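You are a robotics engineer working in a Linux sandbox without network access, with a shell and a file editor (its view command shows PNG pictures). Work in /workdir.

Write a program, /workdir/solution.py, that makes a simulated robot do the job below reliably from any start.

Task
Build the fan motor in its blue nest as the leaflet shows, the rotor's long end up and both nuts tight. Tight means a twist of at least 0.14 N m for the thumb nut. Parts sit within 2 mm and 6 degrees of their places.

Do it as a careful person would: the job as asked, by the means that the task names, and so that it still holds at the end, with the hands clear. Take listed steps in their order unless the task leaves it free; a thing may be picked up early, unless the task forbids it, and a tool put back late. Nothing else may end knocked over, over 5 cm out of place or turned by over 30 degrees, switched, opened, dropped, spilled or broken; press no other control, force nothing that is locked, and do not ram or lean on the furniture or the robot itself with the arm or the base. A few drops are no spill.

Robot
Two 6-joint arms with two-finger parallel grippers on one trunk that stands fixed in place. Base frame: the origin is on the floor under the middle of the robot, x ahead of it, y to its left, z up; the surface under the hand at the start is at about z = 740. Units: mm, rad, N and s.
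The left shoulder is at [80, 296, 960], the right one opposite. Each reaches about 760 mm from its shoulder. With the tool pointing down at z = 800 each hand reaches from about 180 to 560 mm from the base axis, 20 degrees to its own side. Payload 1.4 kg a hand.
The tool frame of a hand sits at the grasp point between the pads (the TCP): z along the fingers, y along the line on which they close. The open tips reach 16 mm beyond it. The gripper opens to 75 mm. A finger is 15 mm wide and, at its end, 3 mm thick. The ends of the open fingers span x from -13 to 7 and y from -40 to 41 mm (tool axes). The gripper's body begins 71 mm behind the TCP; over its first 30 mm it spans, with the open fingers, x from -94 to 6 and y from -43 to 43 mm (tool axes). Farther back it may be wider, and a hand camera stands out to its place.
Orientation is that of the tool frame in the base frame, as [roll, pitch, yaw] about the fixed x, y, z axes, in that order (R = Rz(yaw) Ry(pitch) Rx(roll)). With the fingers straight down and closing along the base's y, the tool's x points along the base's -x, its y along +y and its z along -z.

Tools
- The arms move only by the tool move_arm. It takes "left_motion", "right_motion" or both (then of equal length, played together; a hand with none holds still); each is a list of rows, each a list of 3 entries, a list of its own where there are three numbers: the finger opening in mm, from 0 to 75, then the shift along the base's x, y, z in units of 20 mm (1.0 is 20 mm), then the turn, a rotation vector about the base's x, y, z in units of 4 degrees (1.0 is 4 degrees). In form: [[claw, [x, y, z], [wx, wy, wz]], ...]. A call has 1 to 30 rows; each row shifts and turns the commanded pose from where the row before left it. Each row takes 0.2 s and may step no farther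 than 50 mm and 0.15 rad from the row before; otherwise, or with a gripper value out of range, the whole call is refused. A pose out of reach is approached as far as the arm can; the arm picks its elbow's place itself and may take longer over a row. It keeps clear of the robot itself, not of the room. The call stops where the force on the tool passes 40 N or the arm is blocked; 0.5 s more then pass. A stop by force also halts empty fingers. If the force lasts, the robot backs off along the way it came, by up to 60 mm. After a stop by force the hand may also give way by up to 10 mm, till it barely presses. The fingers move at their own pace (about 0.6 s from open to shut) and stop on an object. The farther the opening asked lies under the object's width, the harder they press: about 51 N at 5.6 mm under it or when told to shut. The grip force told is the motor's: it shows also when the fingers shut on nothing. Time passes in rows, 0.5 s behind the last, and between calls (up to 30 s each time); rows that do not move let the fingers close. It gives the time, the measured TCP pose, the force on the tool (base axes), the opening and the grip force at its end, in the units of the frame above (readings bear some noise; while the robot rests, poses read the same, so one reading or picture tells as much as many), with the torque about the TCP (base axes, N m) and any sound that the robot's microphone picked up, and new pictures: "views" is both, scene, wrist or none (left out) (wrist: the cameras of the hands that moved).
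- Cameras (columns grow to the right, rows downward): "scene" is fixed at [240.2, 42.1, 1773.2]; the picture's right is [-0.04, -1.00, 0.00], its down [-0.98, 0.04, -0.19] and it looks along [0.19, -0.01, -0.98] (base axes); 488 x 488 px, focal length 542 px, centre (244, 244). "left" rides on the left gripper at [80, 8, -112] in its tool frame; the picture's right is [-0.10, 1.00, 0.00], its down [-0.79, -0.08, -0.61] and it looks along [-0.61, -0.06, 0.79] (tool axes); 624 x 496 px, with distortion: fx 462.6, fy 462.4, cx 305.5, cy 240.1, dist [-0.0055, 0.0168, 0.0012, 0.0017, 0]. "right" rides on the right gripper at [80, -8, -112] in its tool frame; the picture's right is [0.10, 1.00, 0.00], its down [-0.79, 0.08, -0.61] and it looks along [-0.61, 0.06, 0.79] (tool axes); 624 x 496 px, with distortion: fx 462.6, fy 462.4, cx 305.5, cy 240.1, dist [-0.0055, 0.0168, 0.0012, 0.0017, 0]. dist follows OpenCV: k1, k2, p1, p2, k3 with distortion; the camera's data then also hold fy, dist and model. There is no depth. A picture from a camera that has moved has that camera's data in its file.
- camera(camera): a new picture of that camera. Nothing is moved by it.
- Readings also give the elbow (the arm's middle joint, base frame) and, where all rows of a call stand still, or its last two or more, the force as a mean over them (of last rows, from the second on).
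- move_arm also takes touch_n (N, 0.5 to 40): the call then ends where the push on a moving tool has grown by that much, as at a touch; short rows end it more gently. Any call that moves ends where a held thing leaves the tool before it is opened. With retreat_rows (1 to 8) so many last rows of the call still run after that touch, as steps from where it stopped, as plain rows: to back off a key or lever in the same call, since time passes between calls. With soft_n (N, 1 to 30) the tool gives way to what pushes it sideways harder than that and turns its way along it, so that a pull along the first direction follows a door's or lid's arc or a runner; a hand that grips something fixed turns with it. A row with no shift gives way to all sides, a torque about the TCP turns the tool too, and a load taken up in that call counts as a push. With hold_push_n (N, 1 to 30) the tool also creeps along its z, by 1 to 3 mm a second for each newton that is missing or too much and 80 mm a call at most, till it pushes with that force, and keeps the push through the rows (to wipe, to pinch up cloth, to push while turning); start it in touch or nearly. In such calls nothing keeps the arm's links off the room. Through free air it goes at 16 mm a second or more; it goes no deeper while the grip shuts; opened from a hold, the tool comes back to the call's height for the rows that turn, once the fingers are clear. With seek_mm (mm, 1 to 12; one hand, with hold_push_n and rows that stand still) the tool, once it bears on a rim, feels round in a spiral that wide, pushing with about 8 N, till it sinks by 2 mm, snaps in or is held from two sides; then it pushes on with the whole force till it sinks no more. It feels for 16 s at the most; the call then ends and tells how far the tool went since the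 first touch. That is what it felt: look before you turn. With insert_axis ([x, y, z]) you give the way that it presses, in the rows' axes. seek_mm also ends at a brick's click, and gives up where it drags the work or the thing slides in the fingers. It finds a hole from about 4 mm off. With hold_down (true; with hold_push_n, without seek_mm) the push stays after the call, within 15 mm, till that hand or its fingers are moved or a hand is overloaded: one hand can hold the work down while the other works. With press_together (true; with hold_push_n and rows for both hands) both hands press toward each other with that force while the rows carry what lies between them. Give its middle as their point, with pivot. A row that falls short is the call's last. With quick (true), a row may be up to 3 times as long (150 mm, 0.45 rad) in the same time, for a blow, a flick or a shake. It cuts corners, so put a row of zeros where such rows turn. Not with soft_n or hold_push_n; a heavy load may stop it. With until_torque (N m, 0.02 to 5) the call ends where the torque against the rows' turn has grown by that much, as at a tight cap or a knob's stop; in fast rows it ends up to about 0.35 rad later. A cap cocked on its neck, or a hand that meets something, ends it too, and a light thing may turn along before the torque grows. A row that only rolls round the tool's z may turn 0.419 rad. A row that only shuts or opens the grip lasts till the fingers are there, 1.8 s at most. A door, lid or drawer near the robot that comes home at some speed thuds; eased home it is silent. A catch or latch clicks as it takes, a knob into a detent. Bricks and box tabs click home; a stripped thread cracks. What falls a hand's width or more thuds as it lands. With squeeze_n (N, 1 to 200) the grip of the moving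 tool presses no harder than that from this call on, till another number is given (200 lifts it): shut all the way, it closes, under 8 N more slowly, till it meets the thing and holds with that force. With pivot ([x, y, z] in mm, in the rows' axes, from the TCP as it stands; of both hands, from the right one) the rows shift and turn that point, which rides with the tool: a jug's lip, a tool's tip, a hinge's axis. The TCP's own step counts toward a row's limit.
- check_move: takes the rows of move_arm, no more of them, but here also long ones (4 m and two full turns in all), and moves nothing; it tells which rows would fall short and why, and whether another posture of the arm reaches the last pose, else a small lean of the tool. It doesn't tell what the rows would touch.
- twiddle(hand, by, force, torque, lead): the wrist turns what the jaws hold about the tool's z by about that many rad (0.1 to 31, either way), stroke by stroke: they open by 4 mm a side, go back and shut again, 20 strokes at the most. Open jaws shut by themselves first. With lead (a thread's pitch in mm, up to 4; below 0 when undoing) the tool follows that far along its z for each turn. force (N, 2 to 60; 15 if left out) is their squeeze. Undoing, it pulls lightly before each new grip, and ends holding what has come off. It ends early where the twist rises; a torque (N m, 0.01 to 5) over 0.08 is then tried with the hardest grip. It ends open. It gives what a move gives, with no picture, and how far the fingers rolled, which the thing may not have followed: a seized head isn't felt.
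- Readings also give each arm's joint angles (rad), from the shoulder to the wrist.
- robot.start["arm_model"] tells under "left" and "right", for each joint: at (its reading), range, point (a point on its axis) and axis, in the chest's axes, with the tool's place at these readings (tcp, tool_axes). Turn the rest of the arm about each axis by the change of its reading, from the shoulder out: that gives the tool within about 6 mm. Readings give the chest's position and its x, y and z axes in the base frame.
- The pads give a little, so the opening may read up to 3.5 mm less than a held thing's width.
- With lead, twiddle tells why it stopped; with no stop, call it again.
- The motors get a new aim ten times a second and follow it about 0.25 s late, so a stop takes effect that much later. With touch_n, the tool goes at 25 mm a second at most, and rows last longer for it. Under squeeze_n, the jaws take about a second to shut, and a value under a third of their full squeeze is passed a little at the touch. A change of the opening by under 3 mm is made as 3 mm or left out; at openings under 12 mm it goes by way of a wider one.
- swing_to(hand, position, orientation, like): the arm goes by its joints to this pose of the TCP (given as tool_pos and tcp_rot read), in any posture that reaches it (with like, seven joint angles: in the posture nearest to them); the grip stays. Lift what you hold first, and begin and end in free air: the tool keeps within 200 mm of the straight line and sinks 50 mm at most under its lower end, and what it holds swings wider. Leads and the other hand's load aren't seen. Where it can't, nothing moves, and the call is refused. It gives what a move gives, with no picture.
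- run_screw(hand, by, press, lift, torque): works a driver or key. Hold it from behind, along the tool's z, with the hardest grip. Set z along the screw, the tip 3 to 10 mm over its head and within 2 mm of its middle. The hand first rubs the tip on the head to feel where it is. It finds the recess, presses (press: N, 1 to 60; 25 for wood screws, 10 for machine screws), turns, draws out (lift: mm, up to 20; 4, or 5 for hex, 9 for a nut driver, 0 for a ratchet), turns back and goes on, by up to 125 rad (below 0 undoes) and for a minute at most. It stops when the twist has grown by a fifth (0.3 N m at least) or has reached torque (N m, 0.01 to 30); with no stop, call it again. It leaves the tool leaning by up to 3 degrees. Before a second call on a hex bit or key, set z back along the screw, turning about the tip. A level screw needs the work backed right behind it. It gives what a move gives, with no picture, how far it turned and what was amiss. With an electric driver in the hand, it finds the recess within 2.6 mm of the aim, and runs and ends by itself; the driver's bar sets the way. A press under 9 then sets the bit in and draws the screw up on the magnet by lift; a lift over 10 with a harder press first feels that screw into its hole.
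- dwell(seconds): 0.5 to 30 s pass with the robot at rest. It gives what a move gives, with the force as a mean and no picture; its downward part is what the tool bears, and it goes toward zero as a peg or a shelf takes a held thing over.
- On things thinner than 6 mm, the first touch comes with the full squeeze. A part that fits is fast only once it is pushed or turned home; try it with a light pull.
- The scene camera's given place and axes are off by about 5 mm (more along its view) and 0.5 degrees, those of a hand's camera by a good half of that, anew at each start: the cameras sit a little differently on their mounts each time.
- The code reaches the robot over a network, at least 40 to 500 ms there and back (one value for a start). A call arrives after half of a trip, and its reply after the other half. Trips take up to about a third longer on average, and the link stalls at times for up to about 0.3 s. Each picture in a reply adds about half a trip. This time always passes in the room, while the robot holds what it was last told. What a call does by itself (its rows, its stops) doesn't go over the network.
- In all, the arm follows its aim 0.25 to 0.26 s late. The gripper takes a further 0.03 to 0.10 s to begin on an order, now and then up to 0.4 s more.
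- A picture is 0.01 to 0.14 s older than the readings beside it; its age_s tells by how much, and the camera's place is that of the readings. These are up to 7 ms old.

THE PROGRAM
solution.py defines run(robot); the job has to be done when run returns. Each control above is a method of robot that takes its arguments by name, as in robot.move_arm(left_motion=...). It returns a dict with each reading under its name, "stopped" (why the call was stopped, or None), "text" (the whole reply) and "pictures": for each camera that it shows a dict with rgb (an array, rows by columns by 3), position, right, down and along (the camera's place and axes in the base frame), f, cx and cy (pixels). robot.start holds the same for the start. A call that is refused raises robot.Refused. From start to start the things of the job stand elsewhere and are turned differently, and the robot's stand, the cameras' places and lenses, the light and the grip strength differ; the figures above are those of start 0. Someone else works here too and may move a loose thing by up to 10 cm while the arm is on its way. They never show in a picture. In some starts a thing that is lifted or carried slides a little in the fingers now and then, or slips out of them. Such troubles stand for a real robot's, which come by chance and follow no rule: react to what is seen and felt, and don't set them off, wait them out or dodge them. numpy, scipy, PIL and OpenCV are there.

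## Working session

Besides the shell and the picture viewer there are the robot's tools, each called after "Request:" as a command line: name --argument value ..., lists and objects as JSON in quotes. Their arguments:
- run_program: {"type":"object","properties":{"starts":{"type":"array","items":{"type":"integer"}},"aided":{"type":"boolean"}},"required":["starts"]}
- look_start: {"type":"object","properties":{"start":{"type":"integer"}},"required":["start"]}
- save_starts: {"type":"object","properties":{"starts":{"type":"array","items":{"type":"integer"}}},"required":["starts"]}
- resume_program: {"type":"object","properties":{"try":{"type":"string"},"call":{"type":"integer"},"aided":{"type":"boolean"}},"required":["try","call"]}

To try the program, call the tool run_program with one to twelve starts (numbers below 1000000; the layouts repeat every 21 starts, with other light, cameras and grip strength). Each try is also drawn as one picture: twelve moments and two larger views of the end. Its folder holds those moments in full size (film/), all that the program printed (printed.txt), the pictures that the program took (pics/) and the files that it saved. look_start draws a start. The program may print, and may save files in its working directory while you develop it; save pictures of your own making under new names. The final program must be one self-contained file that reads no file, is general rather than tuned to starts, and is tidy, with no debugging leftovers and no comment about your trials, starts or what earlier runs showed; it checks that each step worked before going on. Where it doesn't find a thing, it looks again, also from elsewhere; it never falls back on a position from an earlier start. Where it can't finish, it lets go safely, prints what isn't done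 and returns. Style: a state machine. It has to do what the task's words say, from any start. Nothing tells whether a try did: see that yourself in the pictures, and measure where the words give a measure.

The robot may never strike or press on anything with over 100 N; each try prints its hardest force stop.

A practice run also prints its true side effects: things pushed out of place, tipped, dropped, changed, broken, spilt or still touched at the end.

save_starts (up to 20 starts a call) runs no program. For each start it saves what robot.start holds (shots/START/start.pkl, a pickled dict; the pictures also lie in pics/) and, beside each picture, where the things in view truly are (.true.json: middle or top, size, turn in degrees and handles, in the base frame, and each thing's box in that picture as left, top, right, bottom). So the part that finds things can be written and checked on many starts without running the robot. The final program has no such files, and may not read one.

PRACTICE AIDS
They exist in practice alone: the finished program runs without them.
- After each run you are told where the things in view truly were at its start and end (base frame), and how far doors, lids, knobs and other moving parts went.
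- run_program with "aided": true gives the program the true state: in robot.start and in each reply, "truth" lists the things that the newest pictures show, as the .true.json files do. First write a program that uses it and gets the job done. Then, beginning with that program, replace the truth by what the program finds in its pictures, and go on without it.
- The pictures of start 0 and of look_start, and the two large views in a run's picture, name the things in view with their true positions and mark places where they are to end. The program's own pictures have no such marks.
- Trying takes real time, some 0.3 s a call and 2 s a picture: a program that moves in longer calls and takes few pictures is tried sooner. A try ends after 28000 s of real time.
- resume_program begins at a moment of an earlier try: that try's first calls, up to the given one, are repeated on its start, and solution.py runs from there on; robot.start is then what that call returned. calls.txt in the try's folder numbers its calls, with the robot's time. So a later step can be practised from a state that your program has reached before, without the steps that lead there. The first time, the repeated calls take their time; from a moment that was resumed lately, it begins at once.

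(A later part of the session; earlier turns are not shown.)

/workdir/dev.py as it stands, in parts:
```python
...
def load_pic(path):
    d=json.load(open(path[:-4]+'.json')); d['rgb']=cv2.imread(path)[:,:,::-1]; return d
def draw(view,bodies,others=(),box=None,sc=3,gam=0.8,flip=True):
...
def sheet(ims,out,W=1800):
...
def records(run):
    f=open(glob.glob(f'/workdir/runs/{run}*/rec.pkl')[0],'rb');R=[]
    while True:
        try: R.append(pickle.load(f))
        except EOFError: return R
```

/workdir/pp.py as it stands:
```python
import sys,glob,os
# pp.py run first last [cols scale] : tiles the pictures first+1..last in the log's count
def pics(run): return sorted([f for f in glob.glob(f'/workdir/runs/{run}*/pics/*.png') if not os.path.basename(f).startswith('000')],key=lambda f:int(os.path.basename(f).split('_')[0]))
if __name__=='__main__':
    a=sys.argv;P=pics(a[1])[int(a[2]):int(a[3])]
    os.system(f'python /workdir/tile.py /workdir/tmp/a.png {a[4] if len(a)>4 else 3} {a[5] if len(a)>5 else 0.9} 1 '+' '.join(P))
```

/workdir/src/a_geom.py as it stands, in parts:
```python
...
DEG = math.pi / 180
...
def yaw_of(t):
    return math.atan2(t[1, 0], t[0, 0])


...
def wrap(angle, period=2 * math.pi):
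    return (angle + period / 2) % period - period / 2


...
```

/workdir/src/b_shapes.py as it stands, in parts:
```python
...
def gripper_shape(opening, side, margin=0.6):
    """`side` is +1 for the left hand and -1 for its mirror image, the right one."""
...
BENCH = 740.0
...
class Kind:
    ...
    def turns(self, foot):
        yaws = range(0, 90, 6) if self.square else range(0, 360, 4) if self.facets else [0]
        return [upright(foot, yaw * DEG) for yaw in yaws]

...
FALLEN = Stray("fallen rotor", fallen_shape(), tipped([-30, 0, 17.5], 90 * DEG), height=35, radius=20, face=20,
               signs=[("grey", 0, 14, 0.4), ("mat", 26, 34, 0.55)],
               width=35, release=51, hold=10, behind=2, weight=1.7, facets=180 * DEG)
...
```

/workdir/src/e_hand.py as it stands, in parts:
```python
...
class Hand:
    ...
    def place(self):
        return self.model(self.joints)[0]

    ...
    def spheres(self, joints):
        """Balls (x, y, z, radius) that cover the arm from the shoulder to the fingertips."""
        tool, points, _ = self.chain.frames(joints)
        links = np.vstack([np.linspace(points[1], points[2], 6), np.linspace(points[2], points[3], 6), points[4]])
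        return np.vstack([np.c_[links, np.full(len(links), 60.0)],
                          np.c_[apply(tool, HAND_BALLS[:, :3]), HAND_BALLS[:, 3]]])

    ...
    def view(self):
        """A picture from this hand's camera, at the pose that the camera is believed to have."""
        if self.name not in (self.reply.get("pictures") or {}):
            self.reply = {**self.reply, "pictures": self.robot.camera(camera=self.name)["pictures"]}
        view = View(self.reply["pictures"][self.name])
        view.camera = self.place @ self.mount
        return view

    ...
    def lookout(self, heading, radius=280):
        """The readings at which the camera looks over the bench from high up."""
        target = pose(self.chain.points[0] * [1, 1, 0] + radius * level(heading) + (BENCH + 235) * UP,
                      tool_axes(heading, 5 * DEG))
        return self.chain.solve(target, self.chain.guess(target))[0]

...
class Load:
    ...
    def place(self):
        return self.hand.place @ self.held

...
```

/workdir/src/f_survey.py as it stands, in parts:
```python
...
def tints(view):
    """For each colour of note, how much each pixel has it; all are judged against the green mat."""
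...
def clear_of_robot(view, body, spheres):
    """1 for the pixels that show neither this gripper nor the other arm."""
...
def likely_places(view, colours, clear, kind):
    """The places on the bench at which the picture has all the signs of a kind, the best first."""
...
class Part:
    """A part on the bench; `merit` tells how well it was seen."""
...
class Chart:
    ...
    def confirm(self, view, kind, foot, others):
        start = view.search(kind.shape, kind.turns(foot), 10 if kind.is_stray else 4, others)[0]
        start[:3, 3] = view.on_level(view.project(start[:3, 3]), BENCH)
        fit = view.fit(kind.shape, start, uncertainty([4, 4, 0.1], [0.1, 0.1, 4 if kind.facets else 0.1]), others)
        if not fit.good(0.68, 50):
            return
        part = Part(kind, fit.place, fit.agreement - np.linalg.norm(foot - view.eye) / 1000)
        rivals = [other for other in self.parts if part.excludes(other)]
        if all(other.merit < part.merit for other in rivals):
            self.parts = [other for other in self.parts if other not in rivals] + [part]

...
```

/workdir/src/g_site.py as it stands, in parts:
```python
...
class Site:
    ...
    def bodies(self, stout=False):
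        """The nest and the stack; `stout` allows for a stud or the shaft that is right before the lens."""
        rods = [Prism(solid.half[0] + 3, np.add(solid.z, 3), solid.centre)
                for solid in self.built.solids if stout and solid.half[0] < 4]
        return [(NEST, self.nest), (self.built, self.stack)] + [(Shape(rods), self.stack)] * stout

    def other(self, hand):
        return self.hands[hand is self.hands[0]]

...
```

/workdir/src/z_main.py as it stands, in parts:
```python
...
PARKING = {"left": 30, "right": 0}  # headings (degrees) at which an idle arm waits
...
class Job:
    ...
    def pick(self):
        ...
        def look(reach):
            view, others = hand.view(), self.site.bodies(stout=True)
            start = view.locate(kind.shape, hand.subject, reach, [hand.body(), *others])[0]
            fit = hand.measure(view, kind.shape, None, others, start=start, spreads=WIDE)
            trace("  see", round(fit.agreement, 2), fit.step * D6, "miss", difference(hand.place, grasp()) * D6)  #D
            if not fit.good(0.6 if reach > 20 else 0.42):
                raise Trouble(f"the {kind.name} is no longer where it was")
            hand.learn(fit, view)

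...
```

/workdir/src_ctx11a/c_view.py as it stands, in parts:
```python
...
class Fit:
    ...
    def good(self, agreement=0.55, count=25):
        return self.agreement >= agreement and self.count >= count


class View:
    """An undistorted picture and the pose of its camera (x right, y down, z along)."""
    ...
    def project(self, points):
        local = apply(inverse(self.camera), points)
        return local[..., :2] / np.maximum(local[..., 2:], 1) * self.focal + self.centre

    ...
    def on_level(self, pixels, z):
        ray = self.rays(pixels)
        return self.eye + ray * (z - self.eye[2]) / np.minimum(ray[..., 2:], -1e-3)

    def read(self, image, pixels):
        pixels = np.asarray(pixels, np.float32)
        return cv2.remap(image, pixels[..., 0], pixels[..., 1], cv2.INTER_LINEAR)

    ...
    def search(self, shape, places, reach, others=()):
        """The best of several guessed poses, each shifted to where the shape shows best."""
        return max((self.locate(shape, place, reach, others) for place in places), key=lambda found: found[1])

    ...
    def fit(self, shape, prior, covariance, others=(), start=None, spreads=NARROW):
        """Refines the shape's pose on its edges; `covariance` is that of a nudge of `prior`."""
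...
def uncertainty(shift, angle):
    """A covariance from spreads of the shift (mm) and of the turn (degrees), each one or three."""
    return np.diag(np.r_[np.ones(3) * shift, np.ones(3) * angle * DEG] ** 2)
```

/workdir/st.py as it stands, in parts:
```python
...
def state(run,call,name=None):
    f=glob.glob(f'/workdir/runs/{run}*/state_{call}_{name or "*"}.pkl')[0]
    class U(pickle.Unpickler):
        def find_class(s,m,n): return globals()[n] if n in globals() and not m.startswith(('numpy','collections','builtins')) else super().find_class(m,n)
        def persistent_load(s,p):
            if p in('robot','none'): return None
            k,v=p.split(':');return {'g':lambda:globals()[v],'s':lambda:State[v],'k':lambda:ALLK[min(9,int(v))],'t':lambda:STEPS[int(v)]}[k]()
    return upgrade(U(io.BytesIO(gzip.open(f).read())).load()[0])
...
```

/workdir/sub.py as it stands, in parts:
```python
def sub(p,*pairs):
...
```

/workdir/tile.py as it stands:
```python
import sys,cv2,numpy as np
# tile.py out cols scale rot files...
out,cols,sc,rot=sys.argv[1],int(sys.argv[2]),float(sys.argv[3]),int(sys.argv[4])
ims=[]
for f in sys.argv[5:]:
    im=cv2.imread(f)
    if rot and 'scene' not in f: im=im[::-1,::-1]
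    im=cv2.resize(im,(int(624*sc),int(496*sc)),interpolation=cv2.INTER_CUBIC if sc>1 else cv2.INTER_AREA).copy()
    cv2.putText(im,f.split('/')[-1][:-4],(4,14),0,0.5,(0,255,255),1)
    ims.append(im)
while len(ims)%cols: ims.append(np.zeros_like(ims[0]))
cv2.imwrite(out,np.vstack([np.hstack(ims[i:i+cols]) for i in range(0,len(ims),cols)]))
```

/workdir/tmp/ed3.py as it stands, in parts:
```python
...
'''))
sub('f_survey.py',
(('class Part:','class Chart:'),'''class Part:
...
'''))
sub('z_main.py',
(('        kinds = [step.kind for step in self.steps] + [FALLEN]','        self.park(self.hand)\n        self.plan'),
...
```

View /workdir/tmp/a.png

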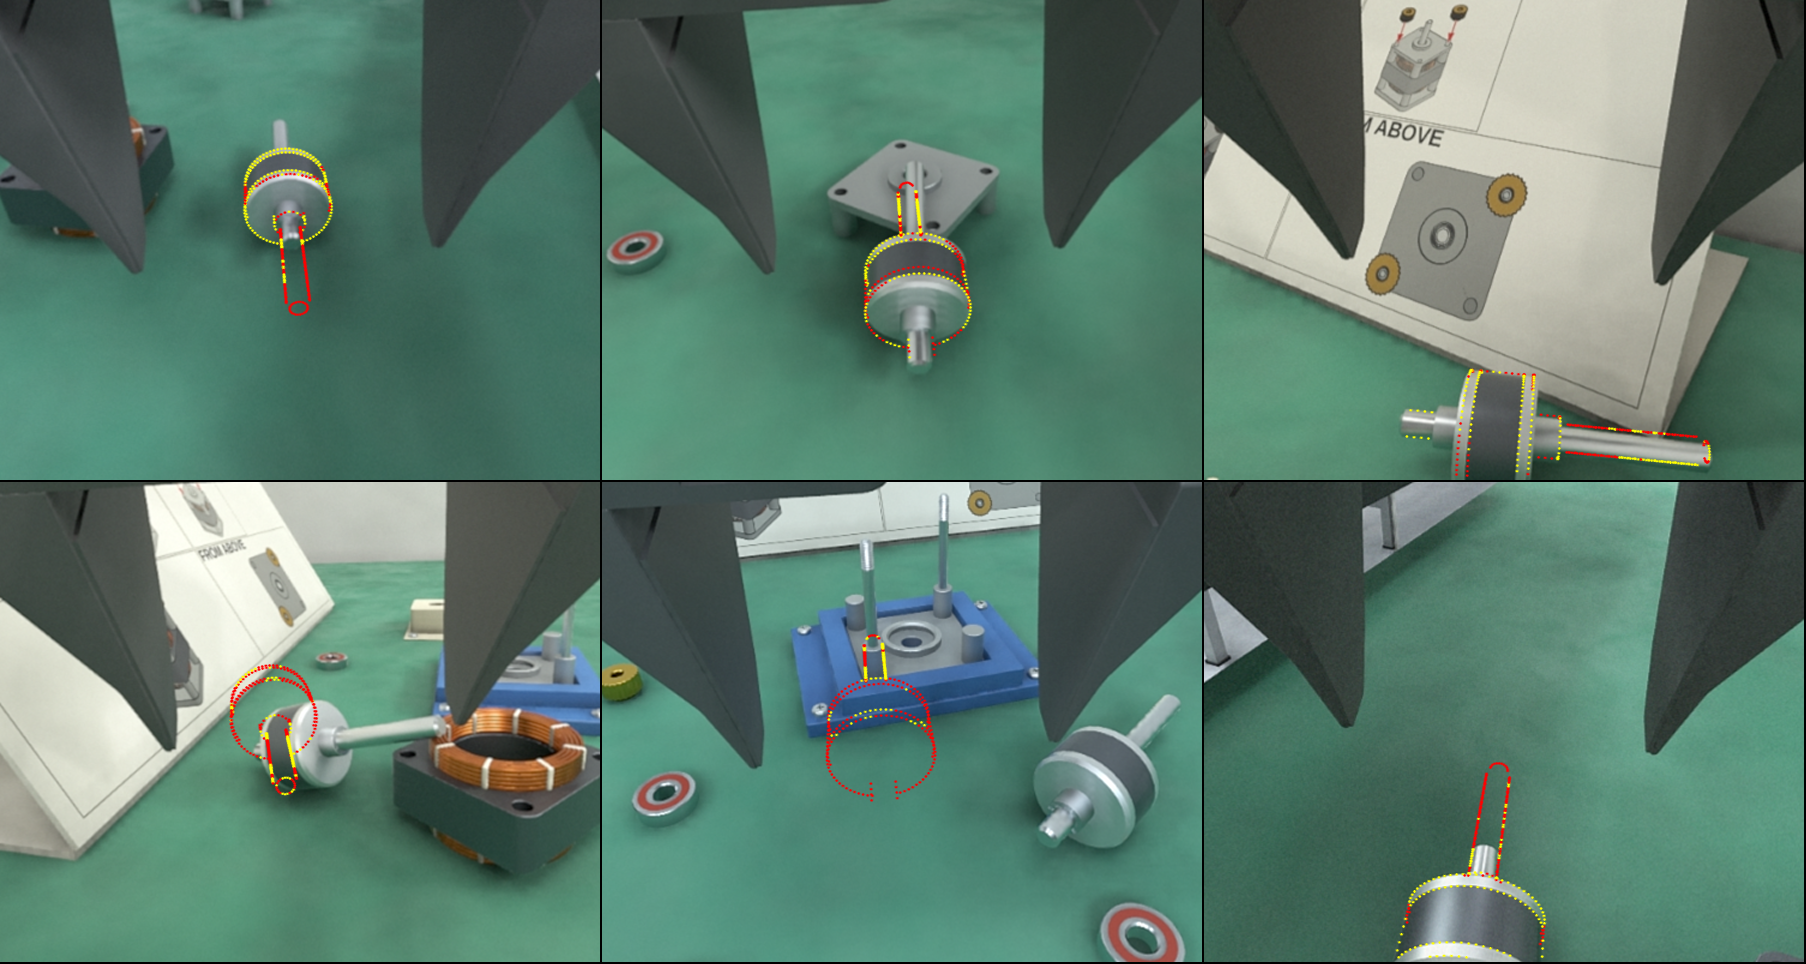

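```bash
cd /workdir && cat src/c_view.py | sed -n 1,149p; cat > t19.py <<'E'
from st import *
import re
from pp import pics
def survey_views(run,call):
    job=state(run,call,'SURVEY');L=open(glob.glob(f'runs/{run}*/log.txt')[0]).read()
    m=re.search(r'== SURVEY .* call %d pics (\d+)[\s\S]*?== \w+ .* call (\d+)'%call,L);n,last=int(m[1]),int(m[2]);out=[]
    for i,r in enumerate([r for r in records(run) if r['what']=='move' and last>=r['n']>call and r['options'].get('views')]):
        h=job.hands[r['hand']=='right'];f=pics(run)[n+i];assert r['hand'] in f
        v=View(load_pic(f));v.camera=r['tool']@h.mount;v.body=(gripper_shape(r['opening'],h.side),r['tool']);o=job.site.other(h);v.spheres=o.spheres(o.lookout(PARKING[o.name]*DEG));out.append(v)
    return job,out
if __name__=='__main__':
    ims=[]
    for a in sys.argv[1:]:
        run,call=a.split(':');job,V=survey_views(run,int(call))
        for i,v in enumerate(V):
            for foot in likely_places(v,tints(v),clear_of_robot(v,v.body,v.spheres),FALLEN):
                oth=[v.body,*job.site.bodies()];start=v.search(FALLEN.shape,FALLEN.turns(foot),10,oth)[0];start[:3,3]=v.on_level(v.project(start[:3,3]),BENCH)
                f=v.fit(FALLEN.shape,start,uncertainty([4,4,.1],[.1,.1,4]),oth)
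                if f.agreement>0.6: print(a,i,f.place[:2,3],round(yaw_of(f.place)/DEG),round(f.agreement,2),f.count,round(np.linalg.norm(foot-v.eye)));ims.append(draw(v,[(FALLEN.shape,f.place)],oth,sc=2))
    sheet(ims,'tmp/a.png',1810)
E
python t19.py 082_start131:157
```

```text
# ---------------------------------------------------------------------------------------------
# Pictures, and fitting shapes to them
# ---------------------------------------------------------------------------------------------

# How far (pixels) a fit looks for edges, round by round.
NARROW = (4, 3, 2, 1.5, 1, 0.8, 0.8)
WIDE = (8, 6, 6, 4, 4, 3, 2, 1.5, 1, 0.8, 0.8)


class Fit:
    """A pose found in a picture, with its information matrix and the share of edges that agree."""

    def __init__(self, place, information, agreement, count):
        self.place = place
        self.information = information
        self.agreement = agreement
        self.count = count

    def good(self, agreement=0.55, count=25):
        return self.agreement >= agreement and self.count >= count


class View:
    """An undistorted picture and the pose of its camera (x right, y down, z along)."""

    def __init__(self, picture):
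        self.focal = np.array([picture["f"], picture.get("fy", picture["f"])], float)
        self.centre = np.array([picture["cx"], picture["cy"]], float)
        rgb = np.ascontiguousarray(picture["rgb"]).astype(np.float32)
        self.size = np.array(rgb.shape[1::-1])
        if picture.get("dist") is not None:
            matrix = np.diag([*self.focal, 1.0])
            matrix[:2, 2] = self.centre
            maps = cv2.initUndistortRectifyMap(matrix, np.array(picture["dist"], float), None, matrix,
                                               tuple(map(int, self.size)), cv2.CV_32FC1)
            rgb = cv2.remap(rgb, *maps, cv2.INTER_CUBIC, borderMode=cv2.BORDER_REPLICATE)
        self.rgb = np.clip(rgb, 0, 255)
        smooth = cv2.GaussianBlur(self.rgb, (0, 0), 0.7)
        self.slope = [cv2.Scharr(smooth, cv2.CV_32F, *axis) / 32 for axis in ((1, 0), (0, 1))]
        self.level = cv2.GaussianBlur(self.rgb.mean(2), (0, 0), 4) + 25
        axes = np.array([picture["right"], picture["down"], picture["along"]], float).T
        self.camera = pose(picture["position"], Rotation.from_matrix(axes).as_matrix())

    @property
    def eye(self):
        return self.camera[:3, 3]

    def project(self, points):
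        local = apply(inverse(self.camera), points)
        return local[..., :2] / np.maximum(local[..., 2:], 1) * self.focal + self.centre

    def inside(self, pixels, border=3):
        return ((pixels > border) & (pixels < self.size - 1 - border)).all(-1)

    def rays(self, pixels):
        flat = (np.asarray(pixels, float) - self.centre) / self.focal
        return np.concatenate([flat, np.ones_like(flat[..., :1])], -1) @ self.camera[:3, :3].T

    def on_level(self, pixels, z):
        ray = self.rays(pixels)
        return self.eye + ray * (z - self.eye[2]) / np.minimum(ray[..., 2:], -1e-3)

    def read(self, image, pixels):
        pixels = np.asarray(pixels, np.float32)
        return cv2.remap(image, pixels[..., 0], pixels[..., 1], cv2.INTER_LINEAR)

    def edges(self, shape, place, others=()):
        """The visible edge samples: places in the shape's frame, normals in the picture, colours."""
        rows = shape.edges(apply(inverse(place), self.eye))
        rows = rows[self.inside(self.project(apply(place, rows[:, :3])))]
        rows = rows[~hidden(apply(place, rows[:, :3] + 0.15 * rows[:, 6:9]), self.eye, [(shape, place), *others])]
        pixels = self.project(apply(place, rows[:, :3]))
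        along = self.project(apply(place, rows[:, :3] + 0.1 * rows[:, 3:6])) - pixels
        out = self.project(apply(place, rows[:, :3] + 0.1 * rows[:, 6:9])) - pixels
        normals = unit(along[:, ::-1] * [1, -1])
        return rows[:, :3], normals * np.sign((normals * out).sum(1, keepdims=True) + 1e-12), rows[:, 9:]

    def strength(self, pixels, normals, colours):
        """How well an edge of the given kind shows at each pixel (samples by candidates), 0 to 1."""
        slope = sum(self.read(self.slope[k], pixels) * normals[:, k, None, None] for k in (0, 1))
        signed = np.maximum((slope * colours[:, None]).sum(2), 0)
        free = ~colours.any(1, keepdims=True)
        contrast = np.where(free, np.linalg.norm(slope, axis=2), signed) / (self.read(self.level, pixels) + 1e-3)
        return contrast ** 2 / (contrast ** 2 + 0.035 ** 2), contrast

    def best_shift(self, shape, place, reach, others=(), pitch=2.0):
        """The shift in the picture at which the shape's edges show best, and their mean strength."""
        local, normals, colours = self.edges(shape, place, others)
        if len(local) < 10:
            return np.zeros(2), 0.0
        keep = slice(None, None, max(1, len(local) // 120))
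        steps = np.arange(-reach, reach + 0.1, pitch)
        shifts = np.stack(np.meshgrid(steps, steps), -1).reshape(-1, 2)
        pixels = self.project(apply(place, local[keep]))[:, None] + shifts
        score = self.strength(pixels, normals[keep], colours[keep])[0].mean(0)
        return shifts[score.argmax()], float(score.max())

    def locate(self, shape, place, reach, others=()):
        """The pose shifted across the line of sight to where the shape shows best, and how well."""
        middle = apply(place, shape.samples[:, :3].mean(0))
        shift, score = self.best_shift(shape, place, reach, others, max(1.0, reach / 22))
        before, after = unit(self.rays(self.project(middle) + [[0, 0], shift]))
        return shifted(place, (after - before) * np.linalg.norm(middle - self.eye)), score

    def search(self, shape, places, reach, others=()):
        """The best of several guessed poses, each shifted to where the shape shows best."""
        return max((self.locate(shape, place, reach, others) for place in places), key=lambda found: found[1])

    def match(self, pixels, normals, colours, spread):
        """For each sample, the offset along its normal to the likeliest edge, and a weight."""
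        steps = np.arange(-2.5 * spread - 1.5, 2.5 * spread + 1.6, 0.5)
        strength, contrast = self.strength(pixels[:, None] + normals[:, None] * steps[:, None], normals, colours)
        before, middle, after = contrast[:, :-2], contrast[:, 1:-1], contrast[:, 2:]
        peak = (middle >= before) & (middle > after)
        offsets = steps[1:-1] + 0.25 * (before - after) / np.minimum(before - 2 * middle + after, -1e-9) * peak
        weights = peak * strength[:, 1:-1] * np.exp(-0.5 * (offsets / spread) ** 2)
        best = (np.arange(len(pixels)), weights.argmax(1))
        return offsets[best], weights[best]

    def fit(self, shape, prior, covariance, others=(), start=None, spreads=NARROW):
        """Refines the shape's pose on its edges; `covariance` is that of a nudge of `prior`."""
        place = prior if start is None else start
        stiffness = np.linalg.inv(covariance)
        sampled = None
        for spread in spreads:
            if sampled is None or separation(place, sampled) > 1:
                sampled = place
                local, normals, colours = self.edges(shape, place, others)
            if len(local) < 8:
                return Fit(prior, np.zeros((6, 6)), 0.0, 0)
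            points = apply(place, local)
            pixels = self.project(points)
            offsets, weights = self.match(pixels, normals, colours, spread)
            pull = np.stack([((self.project(points + 0.01 * axis) - pixels) * normals).sum(1) / 0.01
                             for axis in np.eye(3)], 1)
            jacobian = np.hstack([pull, np.cross(points - place[:3, 3], pull)])
            scale = weights / (0.5 + 0.5 * spread) ** 2 / 2
            information = jacobian.T @ (jacobian * scale[:, None])
            step = np.linalg.solve(information + stiffness,
                                   jacobian.T @ (scale * offsets) + stiffness @ difference(prior, place))
            place = nudged(place, step)
        return Fit(place, information, float((weights > 0.25).mean()), len(local))


def uncertainty(shift, angle):
    """A covariance from spreads of the shift (mm) and of the turn (degrees), each one or three."""
    return np.diag(np.r_[np.ones(3) * shift, np.ones(3) * angle * DEG] ** 2)
082_start131:157 0 [318.35  22.38] -76 0.67 388 427
082_start131:157 4 [318.1   26.19] -75 0.71 361 390
082_start131:157 7 [317.47  26.27] 104 0.85 121 391
082_start131:157 7 [565.83 -31.86] 81 0.63 141 496
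082_start131:157 8 [316.44  25.19] -76 0.7 369 359
082_start131:157 9 [317.9   24.06] -76 0.72 387 372
082_start131:157 10 [318.08  24.84] -77 0.74 386 389
082_start131:157 13 [320.39  23.01] -76 0.67 389 471
082_start131:157 16 [316.73  25.47] -76 0.67 300 446
```

```bash
cd /workdir && cat > t20.py <<'E'
from t19 import *
import multiprocessing as mp
def one(a):
    run,call=a;job,V=survey_views(run,call);out=[]
    for i,v in enumerate(V[:12]):
        for foot in likely_places(v,tints(v),clear_of_robot(v,v.body,v.spheres),FALLEN):
            oth=[v.body,*job.site.bodies()];start=v.search(FALLEN.shape,FALLEN.turns(foot),10,oth)[0];start[:3,3]=v.on_level(v.project(start[:3,3]),BENCH)
            f=v.fit(FALLEN.shape,start,uncertainty([4,4,.1],[.1,.1,4]),oth)
            if f.agreement>0.58: out.append((f.place[:2,3],yaw_of(f.place),f.agreement,f.count))
    if not out: return a,[],[]
    b=max(out,key=lambda o:o[2]*min(o[3],330));ok=lambda o:np.linalg.norm(o[0]-b[0])<12 and abs(wrap(o[1]-b[1],2*math.pi))<0.3
    return a,[(round(o[2]*100),o[3]) for o in out if ok(o)],[(round(o[2]*100),o[3],int(np.linalg.norm(o[0]-b[0]))) for o in out if not ok(o)]
A=[]
for f in sorted(glob.glob('runs/082*/log.txt')):
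    A+=[(f.split('/')[1],int(c)) for c in re.findall(r"== SURVEY .* call (\d+).*\n.*fallen",open(f).read())][:2]
with mp.Pool(2) as p:
    for a,t,f in p.imap(one,A): print(a[0][-3:],a[1],str(t).replace(' ',''),'FALSE',str(f).replace(' ',''))
E
timeout 560 python t20.py
```

```text
126 32 [(84,390),(88,382),(88,382),(67,299),(85,366),(85,370),(77,386),(75,346),(80,128),(82,346),(86,273)] FALSE [(61,230,101),(67,270,161)]
126 96 [(79,350),(84,241),(75,349),(79,346),(70,355),(85,353),(75,334)] FALSE [(61,267,308),(63,231,290),(69,249,283)]
127 32 [(62,388),(80,262),(79,195)] FALSE [(70,56,273),(81,237,3)]
127 80 [(81,384),(80,240),(76,311),(77,233),(79,250)] FALSE []
128 36 [(58,385),(61,341),(60,309)] FALSE [(65,297,375),(60,383,16),(61,385,12)]
129 32 [(75,314),(70,375),(78,284),(79,339)] FALSE [(72,389,14),(62,307,262),(59,175,510)]
129 98 [(70,354),(64,390),(61,388),(74,385)] FALSE []
130 32 [(91,386),(71,271),(80,385),(91,384)] FALSE [(60,52,115)]
130 99 [(65,386),(84,231),(81,383),(62,389),(69,384),(67,236)] FALSE [(78,292,2),(67,64,183)]
131 33 [(76,277),(81,307),(80,282),(80,280),(85,103),(88,275),(85,378),(76,388),(59,384),(79,390),(84,384)] FALSE [(60,276,158)]
131 90 [(83,389),(69,375),(76,304),(73,379),(85,384)] FALSE []
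132 33 [(70,308),(78,355),(84,315),(70,164),(67,330),(73,362),(67,365)] FALSE [(65,251,473)]
132 58 [(75,327),(72,246),(69,379),(71,315),(72,377),(63,363),(74,348)] FALSE [(60,275,288)]
133 32 [(78,306),(64,137),(73,377)] FALSE []
133 57 [(76,306),(73,128),(74,378)] FALSE [(61,365,110),(74,181,3)]
134 32 [(62,356),(73,385),(67,386),(79,387),(67,368)] FALSE [(63,295,401)]
134 95 [(63,342),(73,390),(71,386),(72,386),(79,387),(65,361)] FALSE [(67,277,476)]
135 32 [(78,333),(79,360),(78,286),(79,375),(84,386),(83,273),(77,343)] FALSE []
135 96 [(73,361),(66,364),(67,371),(65,367),(68,386),(65,388)] FALSE []
136 32 [(70,349),(71,392),(71,381),(74,379),(79,275),(78,362)] FALSE [(65,294,362)]
136 97 [(63,388),(72,386),(65,387),(73,345),(76,360)] FALSE [(60,77,181)]
137 33 [(73,349),(81,337),(79,280),(72,277),(82,297),(71,262)] FALSE [(73,51,100)]
137 76 [(79,339),(70,127),(70,387),(68,383),(73,391),(79,333),(79,359)] FALSE [(76,72,154),(70,240,3),(62,271,15)]
```

```bash
cd /workdir && python - <<'E'
from sub import sub
sub('f_survey.py',("        part = Part(kind, fit.place, fit.agreement - np.linalg.norm(foot - view.eye) / 1000)\n",
"""        unseen = (400 - fit.count) * (kind is FALLEN)  # with an end hidden, it may lie either way round
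        part = Part(kind, fit.place, fit.agreement - (np.linalg.norm(foot - view.eye) + unseen) / 1000)
"""))
sub('z_main.py',("fit.good(0.6 if reach > 20 else 0.42)","fit.good(0.6 if reach > 20 and not kind.is_stray else 0.42)"))
E
python build.py final && python lint.py && cp -r src src_ctx12a
```

```text
2330 lines ['enter', 'open']
unknown attrs {'equations', 'lru_cache', 'start', 'Refused', 'headings', 'move_arm'}
undefined self top
```

Request:
run_program --starts '[159,160,161,162,163,164,165,166,168,169,170,173]'

```text
start 159: the program ran to its end; ended at 1454 s after 702 calls; force stops 0; side effects: none; picture: runs/083_start159/film.png
truly, at the start (base frame, mm): ball bearing middle [523.0, -116.0, 743.0], turned -78.0 degrees; ball bearing middle [310.0, 13.0, 743.0], turned 24.0 degrees; wound stator middle [588.0, 111.0, 758.0], turned 162.0 degrees; rotor middle [507.0, -344.0, 786.0], turned 135.0 degrees; front motor bracket middle [355.0, -60.0, 752.0], turned -50.0 degrees; thumb nut middle [404.0, 43.0, 746.0], turned 129.0 degrees; thumb nut middle [380.0, -211.0, 746.0], turned 22.0 degrees; rear motor bracket middle [535.0, -10.0, 783.0], turned -90.0 degrees
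truly, at the end (base frame, mm): wound stator middle [534.0, -10.0, 780.0], turned 179.0 degrees; rotor middle [535.0, -10.0, 796.0], turned 107.0 degrees; front motor bracket middle [534.0, -10.0, 802.0], turned -91.0 degrees; thumb nut middle [558.0, -34.0, 816.0], turned 53.0 degrees; thumb nut middle [512.0, 14.0, 816.0], turned -6.0 degrees; rear motor bracket middle [535.0, -10.0, 783.0], turned -91.0 degrees
The motor is built and both nuts are tight.

start 160: the program ran to its end; ended at 1383 s after 699 calls; force stops 0; side effects: none; picture: runs/083_start160/film.png
truly, at the start (base frame, mm): ball bearing middle [382.0, 134.0, 743.0], turned 10.0 degrees; ball bearing middle [594.0, 199.0, 743.0], turned 114.0 degrees; wound stator middle [604.0, 95.0, 758.0], turned 164.0 degrees; rotor middle [418.0, -258.0, 786.0], turned -180.0 degrees; front motor bracket middle [430.0, -124.0, 752.0], turned 14.0 degrees; thumb nut middle [359.0, -1.0, 746.0], turned 126.0 degrees; thumb nut middle [418.0, -200.0, 746.0], turned -31.0 degrees; rear motor bracket middle [535.0, -10.0, 783.0], turned -90.0 degrees
truly, at the end (base frame, mm): wound stator middle [535.0, -10.0, 780.0], turned 179.0 degrees; rotor middle [535.0, -10.0, 796.0], turned -163.0 degrees; front motor bracket middle [534.0, -10.0, 802.0], turned -1.0 degrees; thumb nut middle [558.0, -34.0, 816.0], turned 63.0 degrees; thumb nut middle [512.0, 14.0, 816.0], turned -77.0 degrees; rear motor bracket middle [535.0, -10.0, 783.0], turned -91.0 degrees
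The motor is built and both nuts are tight.

start 161: the program ran to its end; ended at 1688 s after 828 calls; force stops 0; side effects: none; picture: runs/083_start161/film.png
truly, at the start (base frame, mm): ball bearing middle [530.0, 134.0, 743.0], turned -82.0 degrees; ball bearing middle [490.0, 4.0, 743.0], turned -60.0 degrees; wound stator middle [645.0, 136.0, 758.0], turned 85.0 degrees; rotor middle [530.0, -341.0, 786.0], turned 102.0 degrees; front motor bracket middle [534.0, -160.0, 752.0], turned 131.0 degrees; thumb nut middle [449.0, -25.0, 746.0], turned -85.0 degrees; thumb nut middle [542.0, -230.0, 746.0], turned -162.0 degrees; rear motor bracket middle [585.0, -10.0, 783.0], turned -90.0 degrees
truly, at the end (base frame, mm): wound stator middle [585.0, -11.0, 780.0], turned 89.0 degrees; rotor middle [585.0, -10.0, 796.0], turned 133.0 degrees; front motor bracket middle [585.0, -10.0, 802.0], turned 88.0 degrees; thumb nut middle [608.0, -34.0, 816.0], turned -141.0 degrees; thumb nut middle [562.0, 13.0, 816.0], turned -159.0 degrees; rear motor bracket middle [585.0, -10.0, 783.0], turned -91.0 degrees
The motor is built and both nuts are tight.

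start 162: the program ran to its end; ended at 1437 s after 660 calls; force stops 0; side effects: none; picture: runs/083_start162/film.png
truly, at the start (base frame, mm): ball bearing middle [304.0, -2.0, 743.0], turned 117.0 degrees; ball bearing middle [568.0, 275.0, 743.0], turned 108.0 degrees; wound stator middle [616.0, 204.0, 758.0], turned -43.0 degrees; rotor middle [626.0, 99.0, 786.0], turned 109.0 degrees; front motor bracket middle [375.0, -185.0, 752.0], turned 115.0 degrees; thumb nut middle [613.0, 33.0, 746.0], turned -58.0 degrees; thumb nut middle [471.0, -79.0, 746.0], turned 56.0 degrees; rear motor bracket middle [535.0, 90.0, 783.0], turned -90.0 degrees
truly, at the end (base frame, mm): wound stator middle [535.0, 89.0, 780.0], turned -1.0 degrees; rotor middle [535.0, 90.0, 796.0], turned 105.0 degrees; front motor bracket middle [535.0, 89.0, 802.0], turned 179.0 degrees; thumb nut middle [512.0, 114.0, 816.0], turned -80.0 degrees; thumb nut middle [558.0, 66.0, 816.0], turned 42.0 degrees
The motor is built and both nuts are tight.

start 163: the program ran to its end; ended at 1334 s after 676 calls; force stops 0; side effects: none; picture: runs/083_start163/film.png
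truly, at the start (base frame, mm): ball bearing middle [398.0, -2.0, 743.0], turned -67.0 degrees; ball bearing middle [659.0, 207.0, 743.0], turned 108.0 degrees; wound stator middle [411.0, 94.0, 758.0], turned 44.0 degrees; rotor middle [639.0, 150.0, 786.0], turned 8.0 degrees; front motor bracket middle [636.0, 60.0, 752.0], turned -173.0 degrees; thumb nut middle [511.0, -96.0, 746.0], turned -142.0 degrees; thumb nut middle [502.0, -151.0, 746.0], turned 167.0 degrees; rear motor bracket middle [535.0, 90.0, 783.0], turned -90.0 degrees
truly, at the end (base frame, mm): wound stator middle [535.0, 90.0, 780.0], turned 89.0 degrees; rotor middle [535.0, 90.0, 796.0], turned -4.0 degrees; front motor bracket middle [535.0, 90.0, 802.0], turned 180.0 degrees; thumb nut middle [558.0, 66.0, 816.0], turned -175.0 degrees; thumb nut middle [512.0, 114.0, 816.0], turned -169.0 degrees
The motor is built and both nuts are tight.

start 164: the program ran to its end; ended at 1293 s after 650 calls; force stops 0; side effects: none; picture: runs/083_start164/film.png
truly, at the start (base frame, mm): ball bearing middle [420.0, 45.0, 743.0], turned 137.0 degrees; ball bearing middle [439.0, 317.0, 743.0], turned 74.0 degrees; wound stator middle [318.0, 209.0, 758.0], turned -63.0 degrees; rotor middle [602.0, 20.0, 786.0], turned 76.0 degrees; front motor bracket middle [439.0, -249.0, 752.0], turned 156.0 degrees; thumb nut middle [499.0, -63.0, 746.0], turned -63.0 degrees; thumb nut middle [515.0, -119.0, 746.0], turned 158.0 degrees; rear motor bracket middle [535.0, 40.0, 783.0], turned -90.0 degrees
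truly, at the end (base frame, mm): wound stator middle [535.0, 40.0, 780.0], turned -1.0 degrees; rotor middle [535.0, 40.0, 796.0], turned 74.0 degrees; front motor bracket middle [535.0, 40.0, 802.0], turned 179.0 degrees; thumb nut middle [558.0, 16.0, 816.0], turned -100.0 degrees; thumb nut middle [512.0, 64.0, 816.0], turned 132.0 degrees; rear motor bracket middle [535.0, 40.0, 783.0], turned -91.0 degrees
The motor is built and both nuts are tight.

start 165: the program ran to its end; ended at 1270 s after 682 calls; force stops 0; side effects: none; picture: runs/083_start165/film.png
truly, at the start (base frame, mm): ball bearing middle [625.0, 250.0, 743.0], turned 173.0 degrees; ball bearing middle [517.0, -14.0, 743.0], turned -42.0 degrees; wound stator middle [395.0, 327.0, 758.0], turned -100.0 degrees; rotor middle [425.0, -32.0, 786.0], turned 118.0 degrees; front motor bracket middle [562.0, -166.0, 752.0], turned -21.0 degrees; thumb nut middle [507.0, 192.0, 746.0], turned 14.0 degrees; thumb nut middle [531.0, -247.0, 746.0], turned -146.0 degrees
truly, at the end (base frame, mm): wound stator middle [536.0, 90.0, 780.0], turned -91.0 degrees; rotor middle [535.0, 90.0, 796.0], turned 130.0 degrees; front motor bracket middle [535.0, 89.0, 802.0], turned 89.0 degrees; thumb nut middle [558.0, 66.0, 816.0], turned -44.0 degrees; thumb nut middle [512.0, 114.0, 816.0], turned -120.0 degrees
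The motor is built and both nuts are tight.

start 166: the program ran to its end; ended at 1504 s after 607 calls; force stops 0; side effects: none; picture: runs/083_start166/film.png
truly, at the start (base frame, mm): ball bearing middle [427.0, 136.0, 743.0], turned -53.0 degrees; ball bearing middle [461.0, -22.0, 743.0], turned 72.0 degrees; wound stator middle [437.0, 206.0, 758.0], turned -118.0 degrees; rotor middle [513.0, 210.0, 786.0], turned 77.0 degrees; front motor bracket middle [544.0, -271.0, 752.0], turned 171.0 degrees; thumb nut middle [617.0, 113.0, 746.0], turned 152.0 degrees; thumb nut middle [471.0, -136.0, 746.0], turned -158.0 degrees; rear motor bracket middle [535.0, 90.0, 783.0], turned -90.0 degrees
truly, at the end (base frame, mm): wound stator middle [535.0, 90.0, 780.0], turned -91.0 degrees; rotor middle [535.0, 90.0, 796.0], turned 61.0 degrees; front motor bracket middle [535.0, 90.0, 802.0], turned -91.0 degrees; thumb nut middle [512.0, 114.0, 816.0], turned 93.0 degrees; thumb nut middle [558.0, 66.0, 816.0], turned 174.0 degrees
The motor is built and both nuts are tight.

start 168: the program ran to its end; ended at 1349 s after 683 calls; force stops 0; side effects: none; picture: runs/083_start168/film.png
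truly, at the start (base frame, mm): ball bearing middle [375.0, 290.0, 743.0], turned 59.0 degrees; ball bearing middle [471.0, 242.0, 743.0], turned 153.0 degrees; wound stator middle [564.0, 305.0, 758.0], turned -24.0 degrees; rotor middle [667.0, 159.0, 786.0], turned -28.0 degrees; front motor bracket middle [454.0, -231.0, 752.0], turned 71.0 degrees; thumb nut middle [640.0, 85.0, 746.0], turned -143.0 degrees; thumb nut middle [513.0, -36.0, 746.0], turned 20.0 degrees; rear motor bracket middle [535.0, 90.0, 783.0], turned -90.0 degrees
truly, at the end (base frame, mm): wound stator middle [535.0, 89.0, 780.0], turned -1.0 degrees; rotor middle [535.0, 89.0, 796.0], turned -34.0 degrees; front motor bracket middle [535.0, 90.0, 802.0], turned 179.0 degrees; thumb nut middle [512.0, 114.0, 816.0], turned -170.0 degrees; thumb nut middle [558.0, 66.0, 816.0], turned 9.0 degrees
The motor is built and both nuts are tight.

start 169: the program ran to its end; ended at 1263 s after 632 calls; force stops 0; side effects: none; picture: runs/083_start169/film.png
truly, at the start (base frame, mm): ball bearing middle [447.0, 117.0, 743.0], turned 10.0 degrees; ball bearing middle [554.0, 414.0, 743.0], turned 34.0 degrees; wound stator middle [650.0, 172.0, 758.0], turned -180.0 degrees; rotor middle [419.0, 237.0, 786.0], turned -60.0 degrees; front motor bracket middle [553.0, -96.0, 752.0], turned 109.0 degrees; thumb nut middle [331.0, 111.0, 746.0], turned -154.0 degrees; thumb nut middle [543.0, -180.0, 746.0], turned -48.0 degrees; rear motor bracket middle [535.0, 190.0, 783.0], turned -90.0 degrees
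truly, at the end (base frame, mm): wound stator middle [535.0, 189.0, 780.0], turned 179.0 degrees; rotor middle [535.0, 190.0, 796.0], turned -63.0 degrees; front motor bracket middle [535.0, 189.0, 802.0], turned 179.0 degrees; thumb nut middle [558.0, 166.0, 816.0], turned -172.0 degrees; thumb nut middle [512.0, 214.0, 816.0], turned -17.0 degrees; rear motor bracket middle [535.0, 190.0, 783.0], turned -91.0 degrees
The motor is built and both nuts are tight.

start 170: the program ran to its end; ended at 1527 s after 739 calls; force stops 0; side effects: none; picture: runs/083_start170/film.png
truly, at the start (base frame, mm): ball bearing middle [653.0, -1.0, 743.0], turned -92.0 degrees; ball bearing middle [451.0, 244.0, 743.0], turned 97.0 degrees; wound stator middle [550.0, 179.0, 758.0], turned 141.0 degrees; rotor middle [651.0, 152.0, 786.0], turned 0.0 degrees; front motor bracket middle [400.0, -45.0, 752.0], turned 44.0 degrees; thumb nut middle [461.0, 170.0, 746.0], turned -140.0 degrees; thumb nut middle [542.0, -231.0, 746.0], turned 5.0 degrees; rear motor bracket middle [535.0, 40.0, 783.0], turned -90.0 degrees
truly, at the end (base frame, mm): wound stator middle [535.0, 40.0, 780.0], turned 179.0 degrees; rotor middle [535.0, 40.0, 796.0], turned -20.0 degrees; front motor bracket middle [535.0, 40.0, 802.0], turned 89.0 degrees; thumb nut middle [558.0, 16.0, 816.0], turned 177.0 degrees; thumb nut middle [512.0, 64.0, 816.0], turned -33.0 degrees
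The motor is built and both nuts are tight.

start 173: the program ran to its end; ended at 1267 s after 652 calls; force stops 0; side effects: none; picture: runs/083_start173/film.png
truly, at the start (base frame, mm): ball bearing middle [431.0, -84.0, 743.0], turned 134.0 degrees; ball bearing middle [648.0, 218.0, 743.0], turned 31.0 degrees; wound stator middle [393.0, 3.0, 758.0], turned -178.0 degrees; rotor middle [619.0, 61.0, 786.0], turned 45.0 degrees; front motor bracket middle [424.0, -304.0, 752.0], turned -109.0 degrees; thumb nut middle [655.0, -30.0, 746.0], turned -157.0 degrees; thumb nut middle [518.0, -383.0, 746.0], turned 24.0 degrees; rear motor bracket middle [535.0, -10.0, 783.0], turned -90.0 degrees
truly, at the end (base frame, mm): wound stator middle [535.0, -10.0, 780.0], turned 179.0 degrees; rotor middle [535.0, -10.0, 796.0], turned 34.0 degrees; front motor bracket middle [535.0, -10.0, 802.0], turned -91.0 degrees; thumb nut middle [512.0, 14.0, 816.0], turned 138.0 degrees; thumb nut middle [558.0, -34.0, 816.0], turned 11.0 degrees; rear motor bracket middle [535.0, -10.0, 783.0], turned -91.0 degrees
The motor is built and both nuts are tight.
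```

```bash
cd /workdir && cp solution.py final_083.py && ls runs/083_start159 runs/083_start159/film && python - <<'E'
import glob,os,cv2,numpy as np
from pp import pics
ims=[]
for d in sorted(glob.glob('runs/083*')):
    im=cv2.imread(pics(os.path.basename(d))[-1])[::-1,::-1][40:400,130:490].copy();cv2.putText(im,d[-3:],(5,350),0,0.8,(255,255,255),2);ims.append(im)
cv2.imwrite('tmp/a.png',np.vstack([np.hstack(ims[i:i+4]) for i in(0,4,8)]))
E
```

```text
runs/083_start159:
calls.txt
film
film.png
pics
printed.txt
solution.py

runs/083_start159/film:
00_0s.png
01_45s.png
02_87s.png
03_146s.png
04_229s.png
05_356s.png
06_489s.png
07_674s.png
08_834s.png
09_1029s.png
10_1203s.png
11_1454s.png
```

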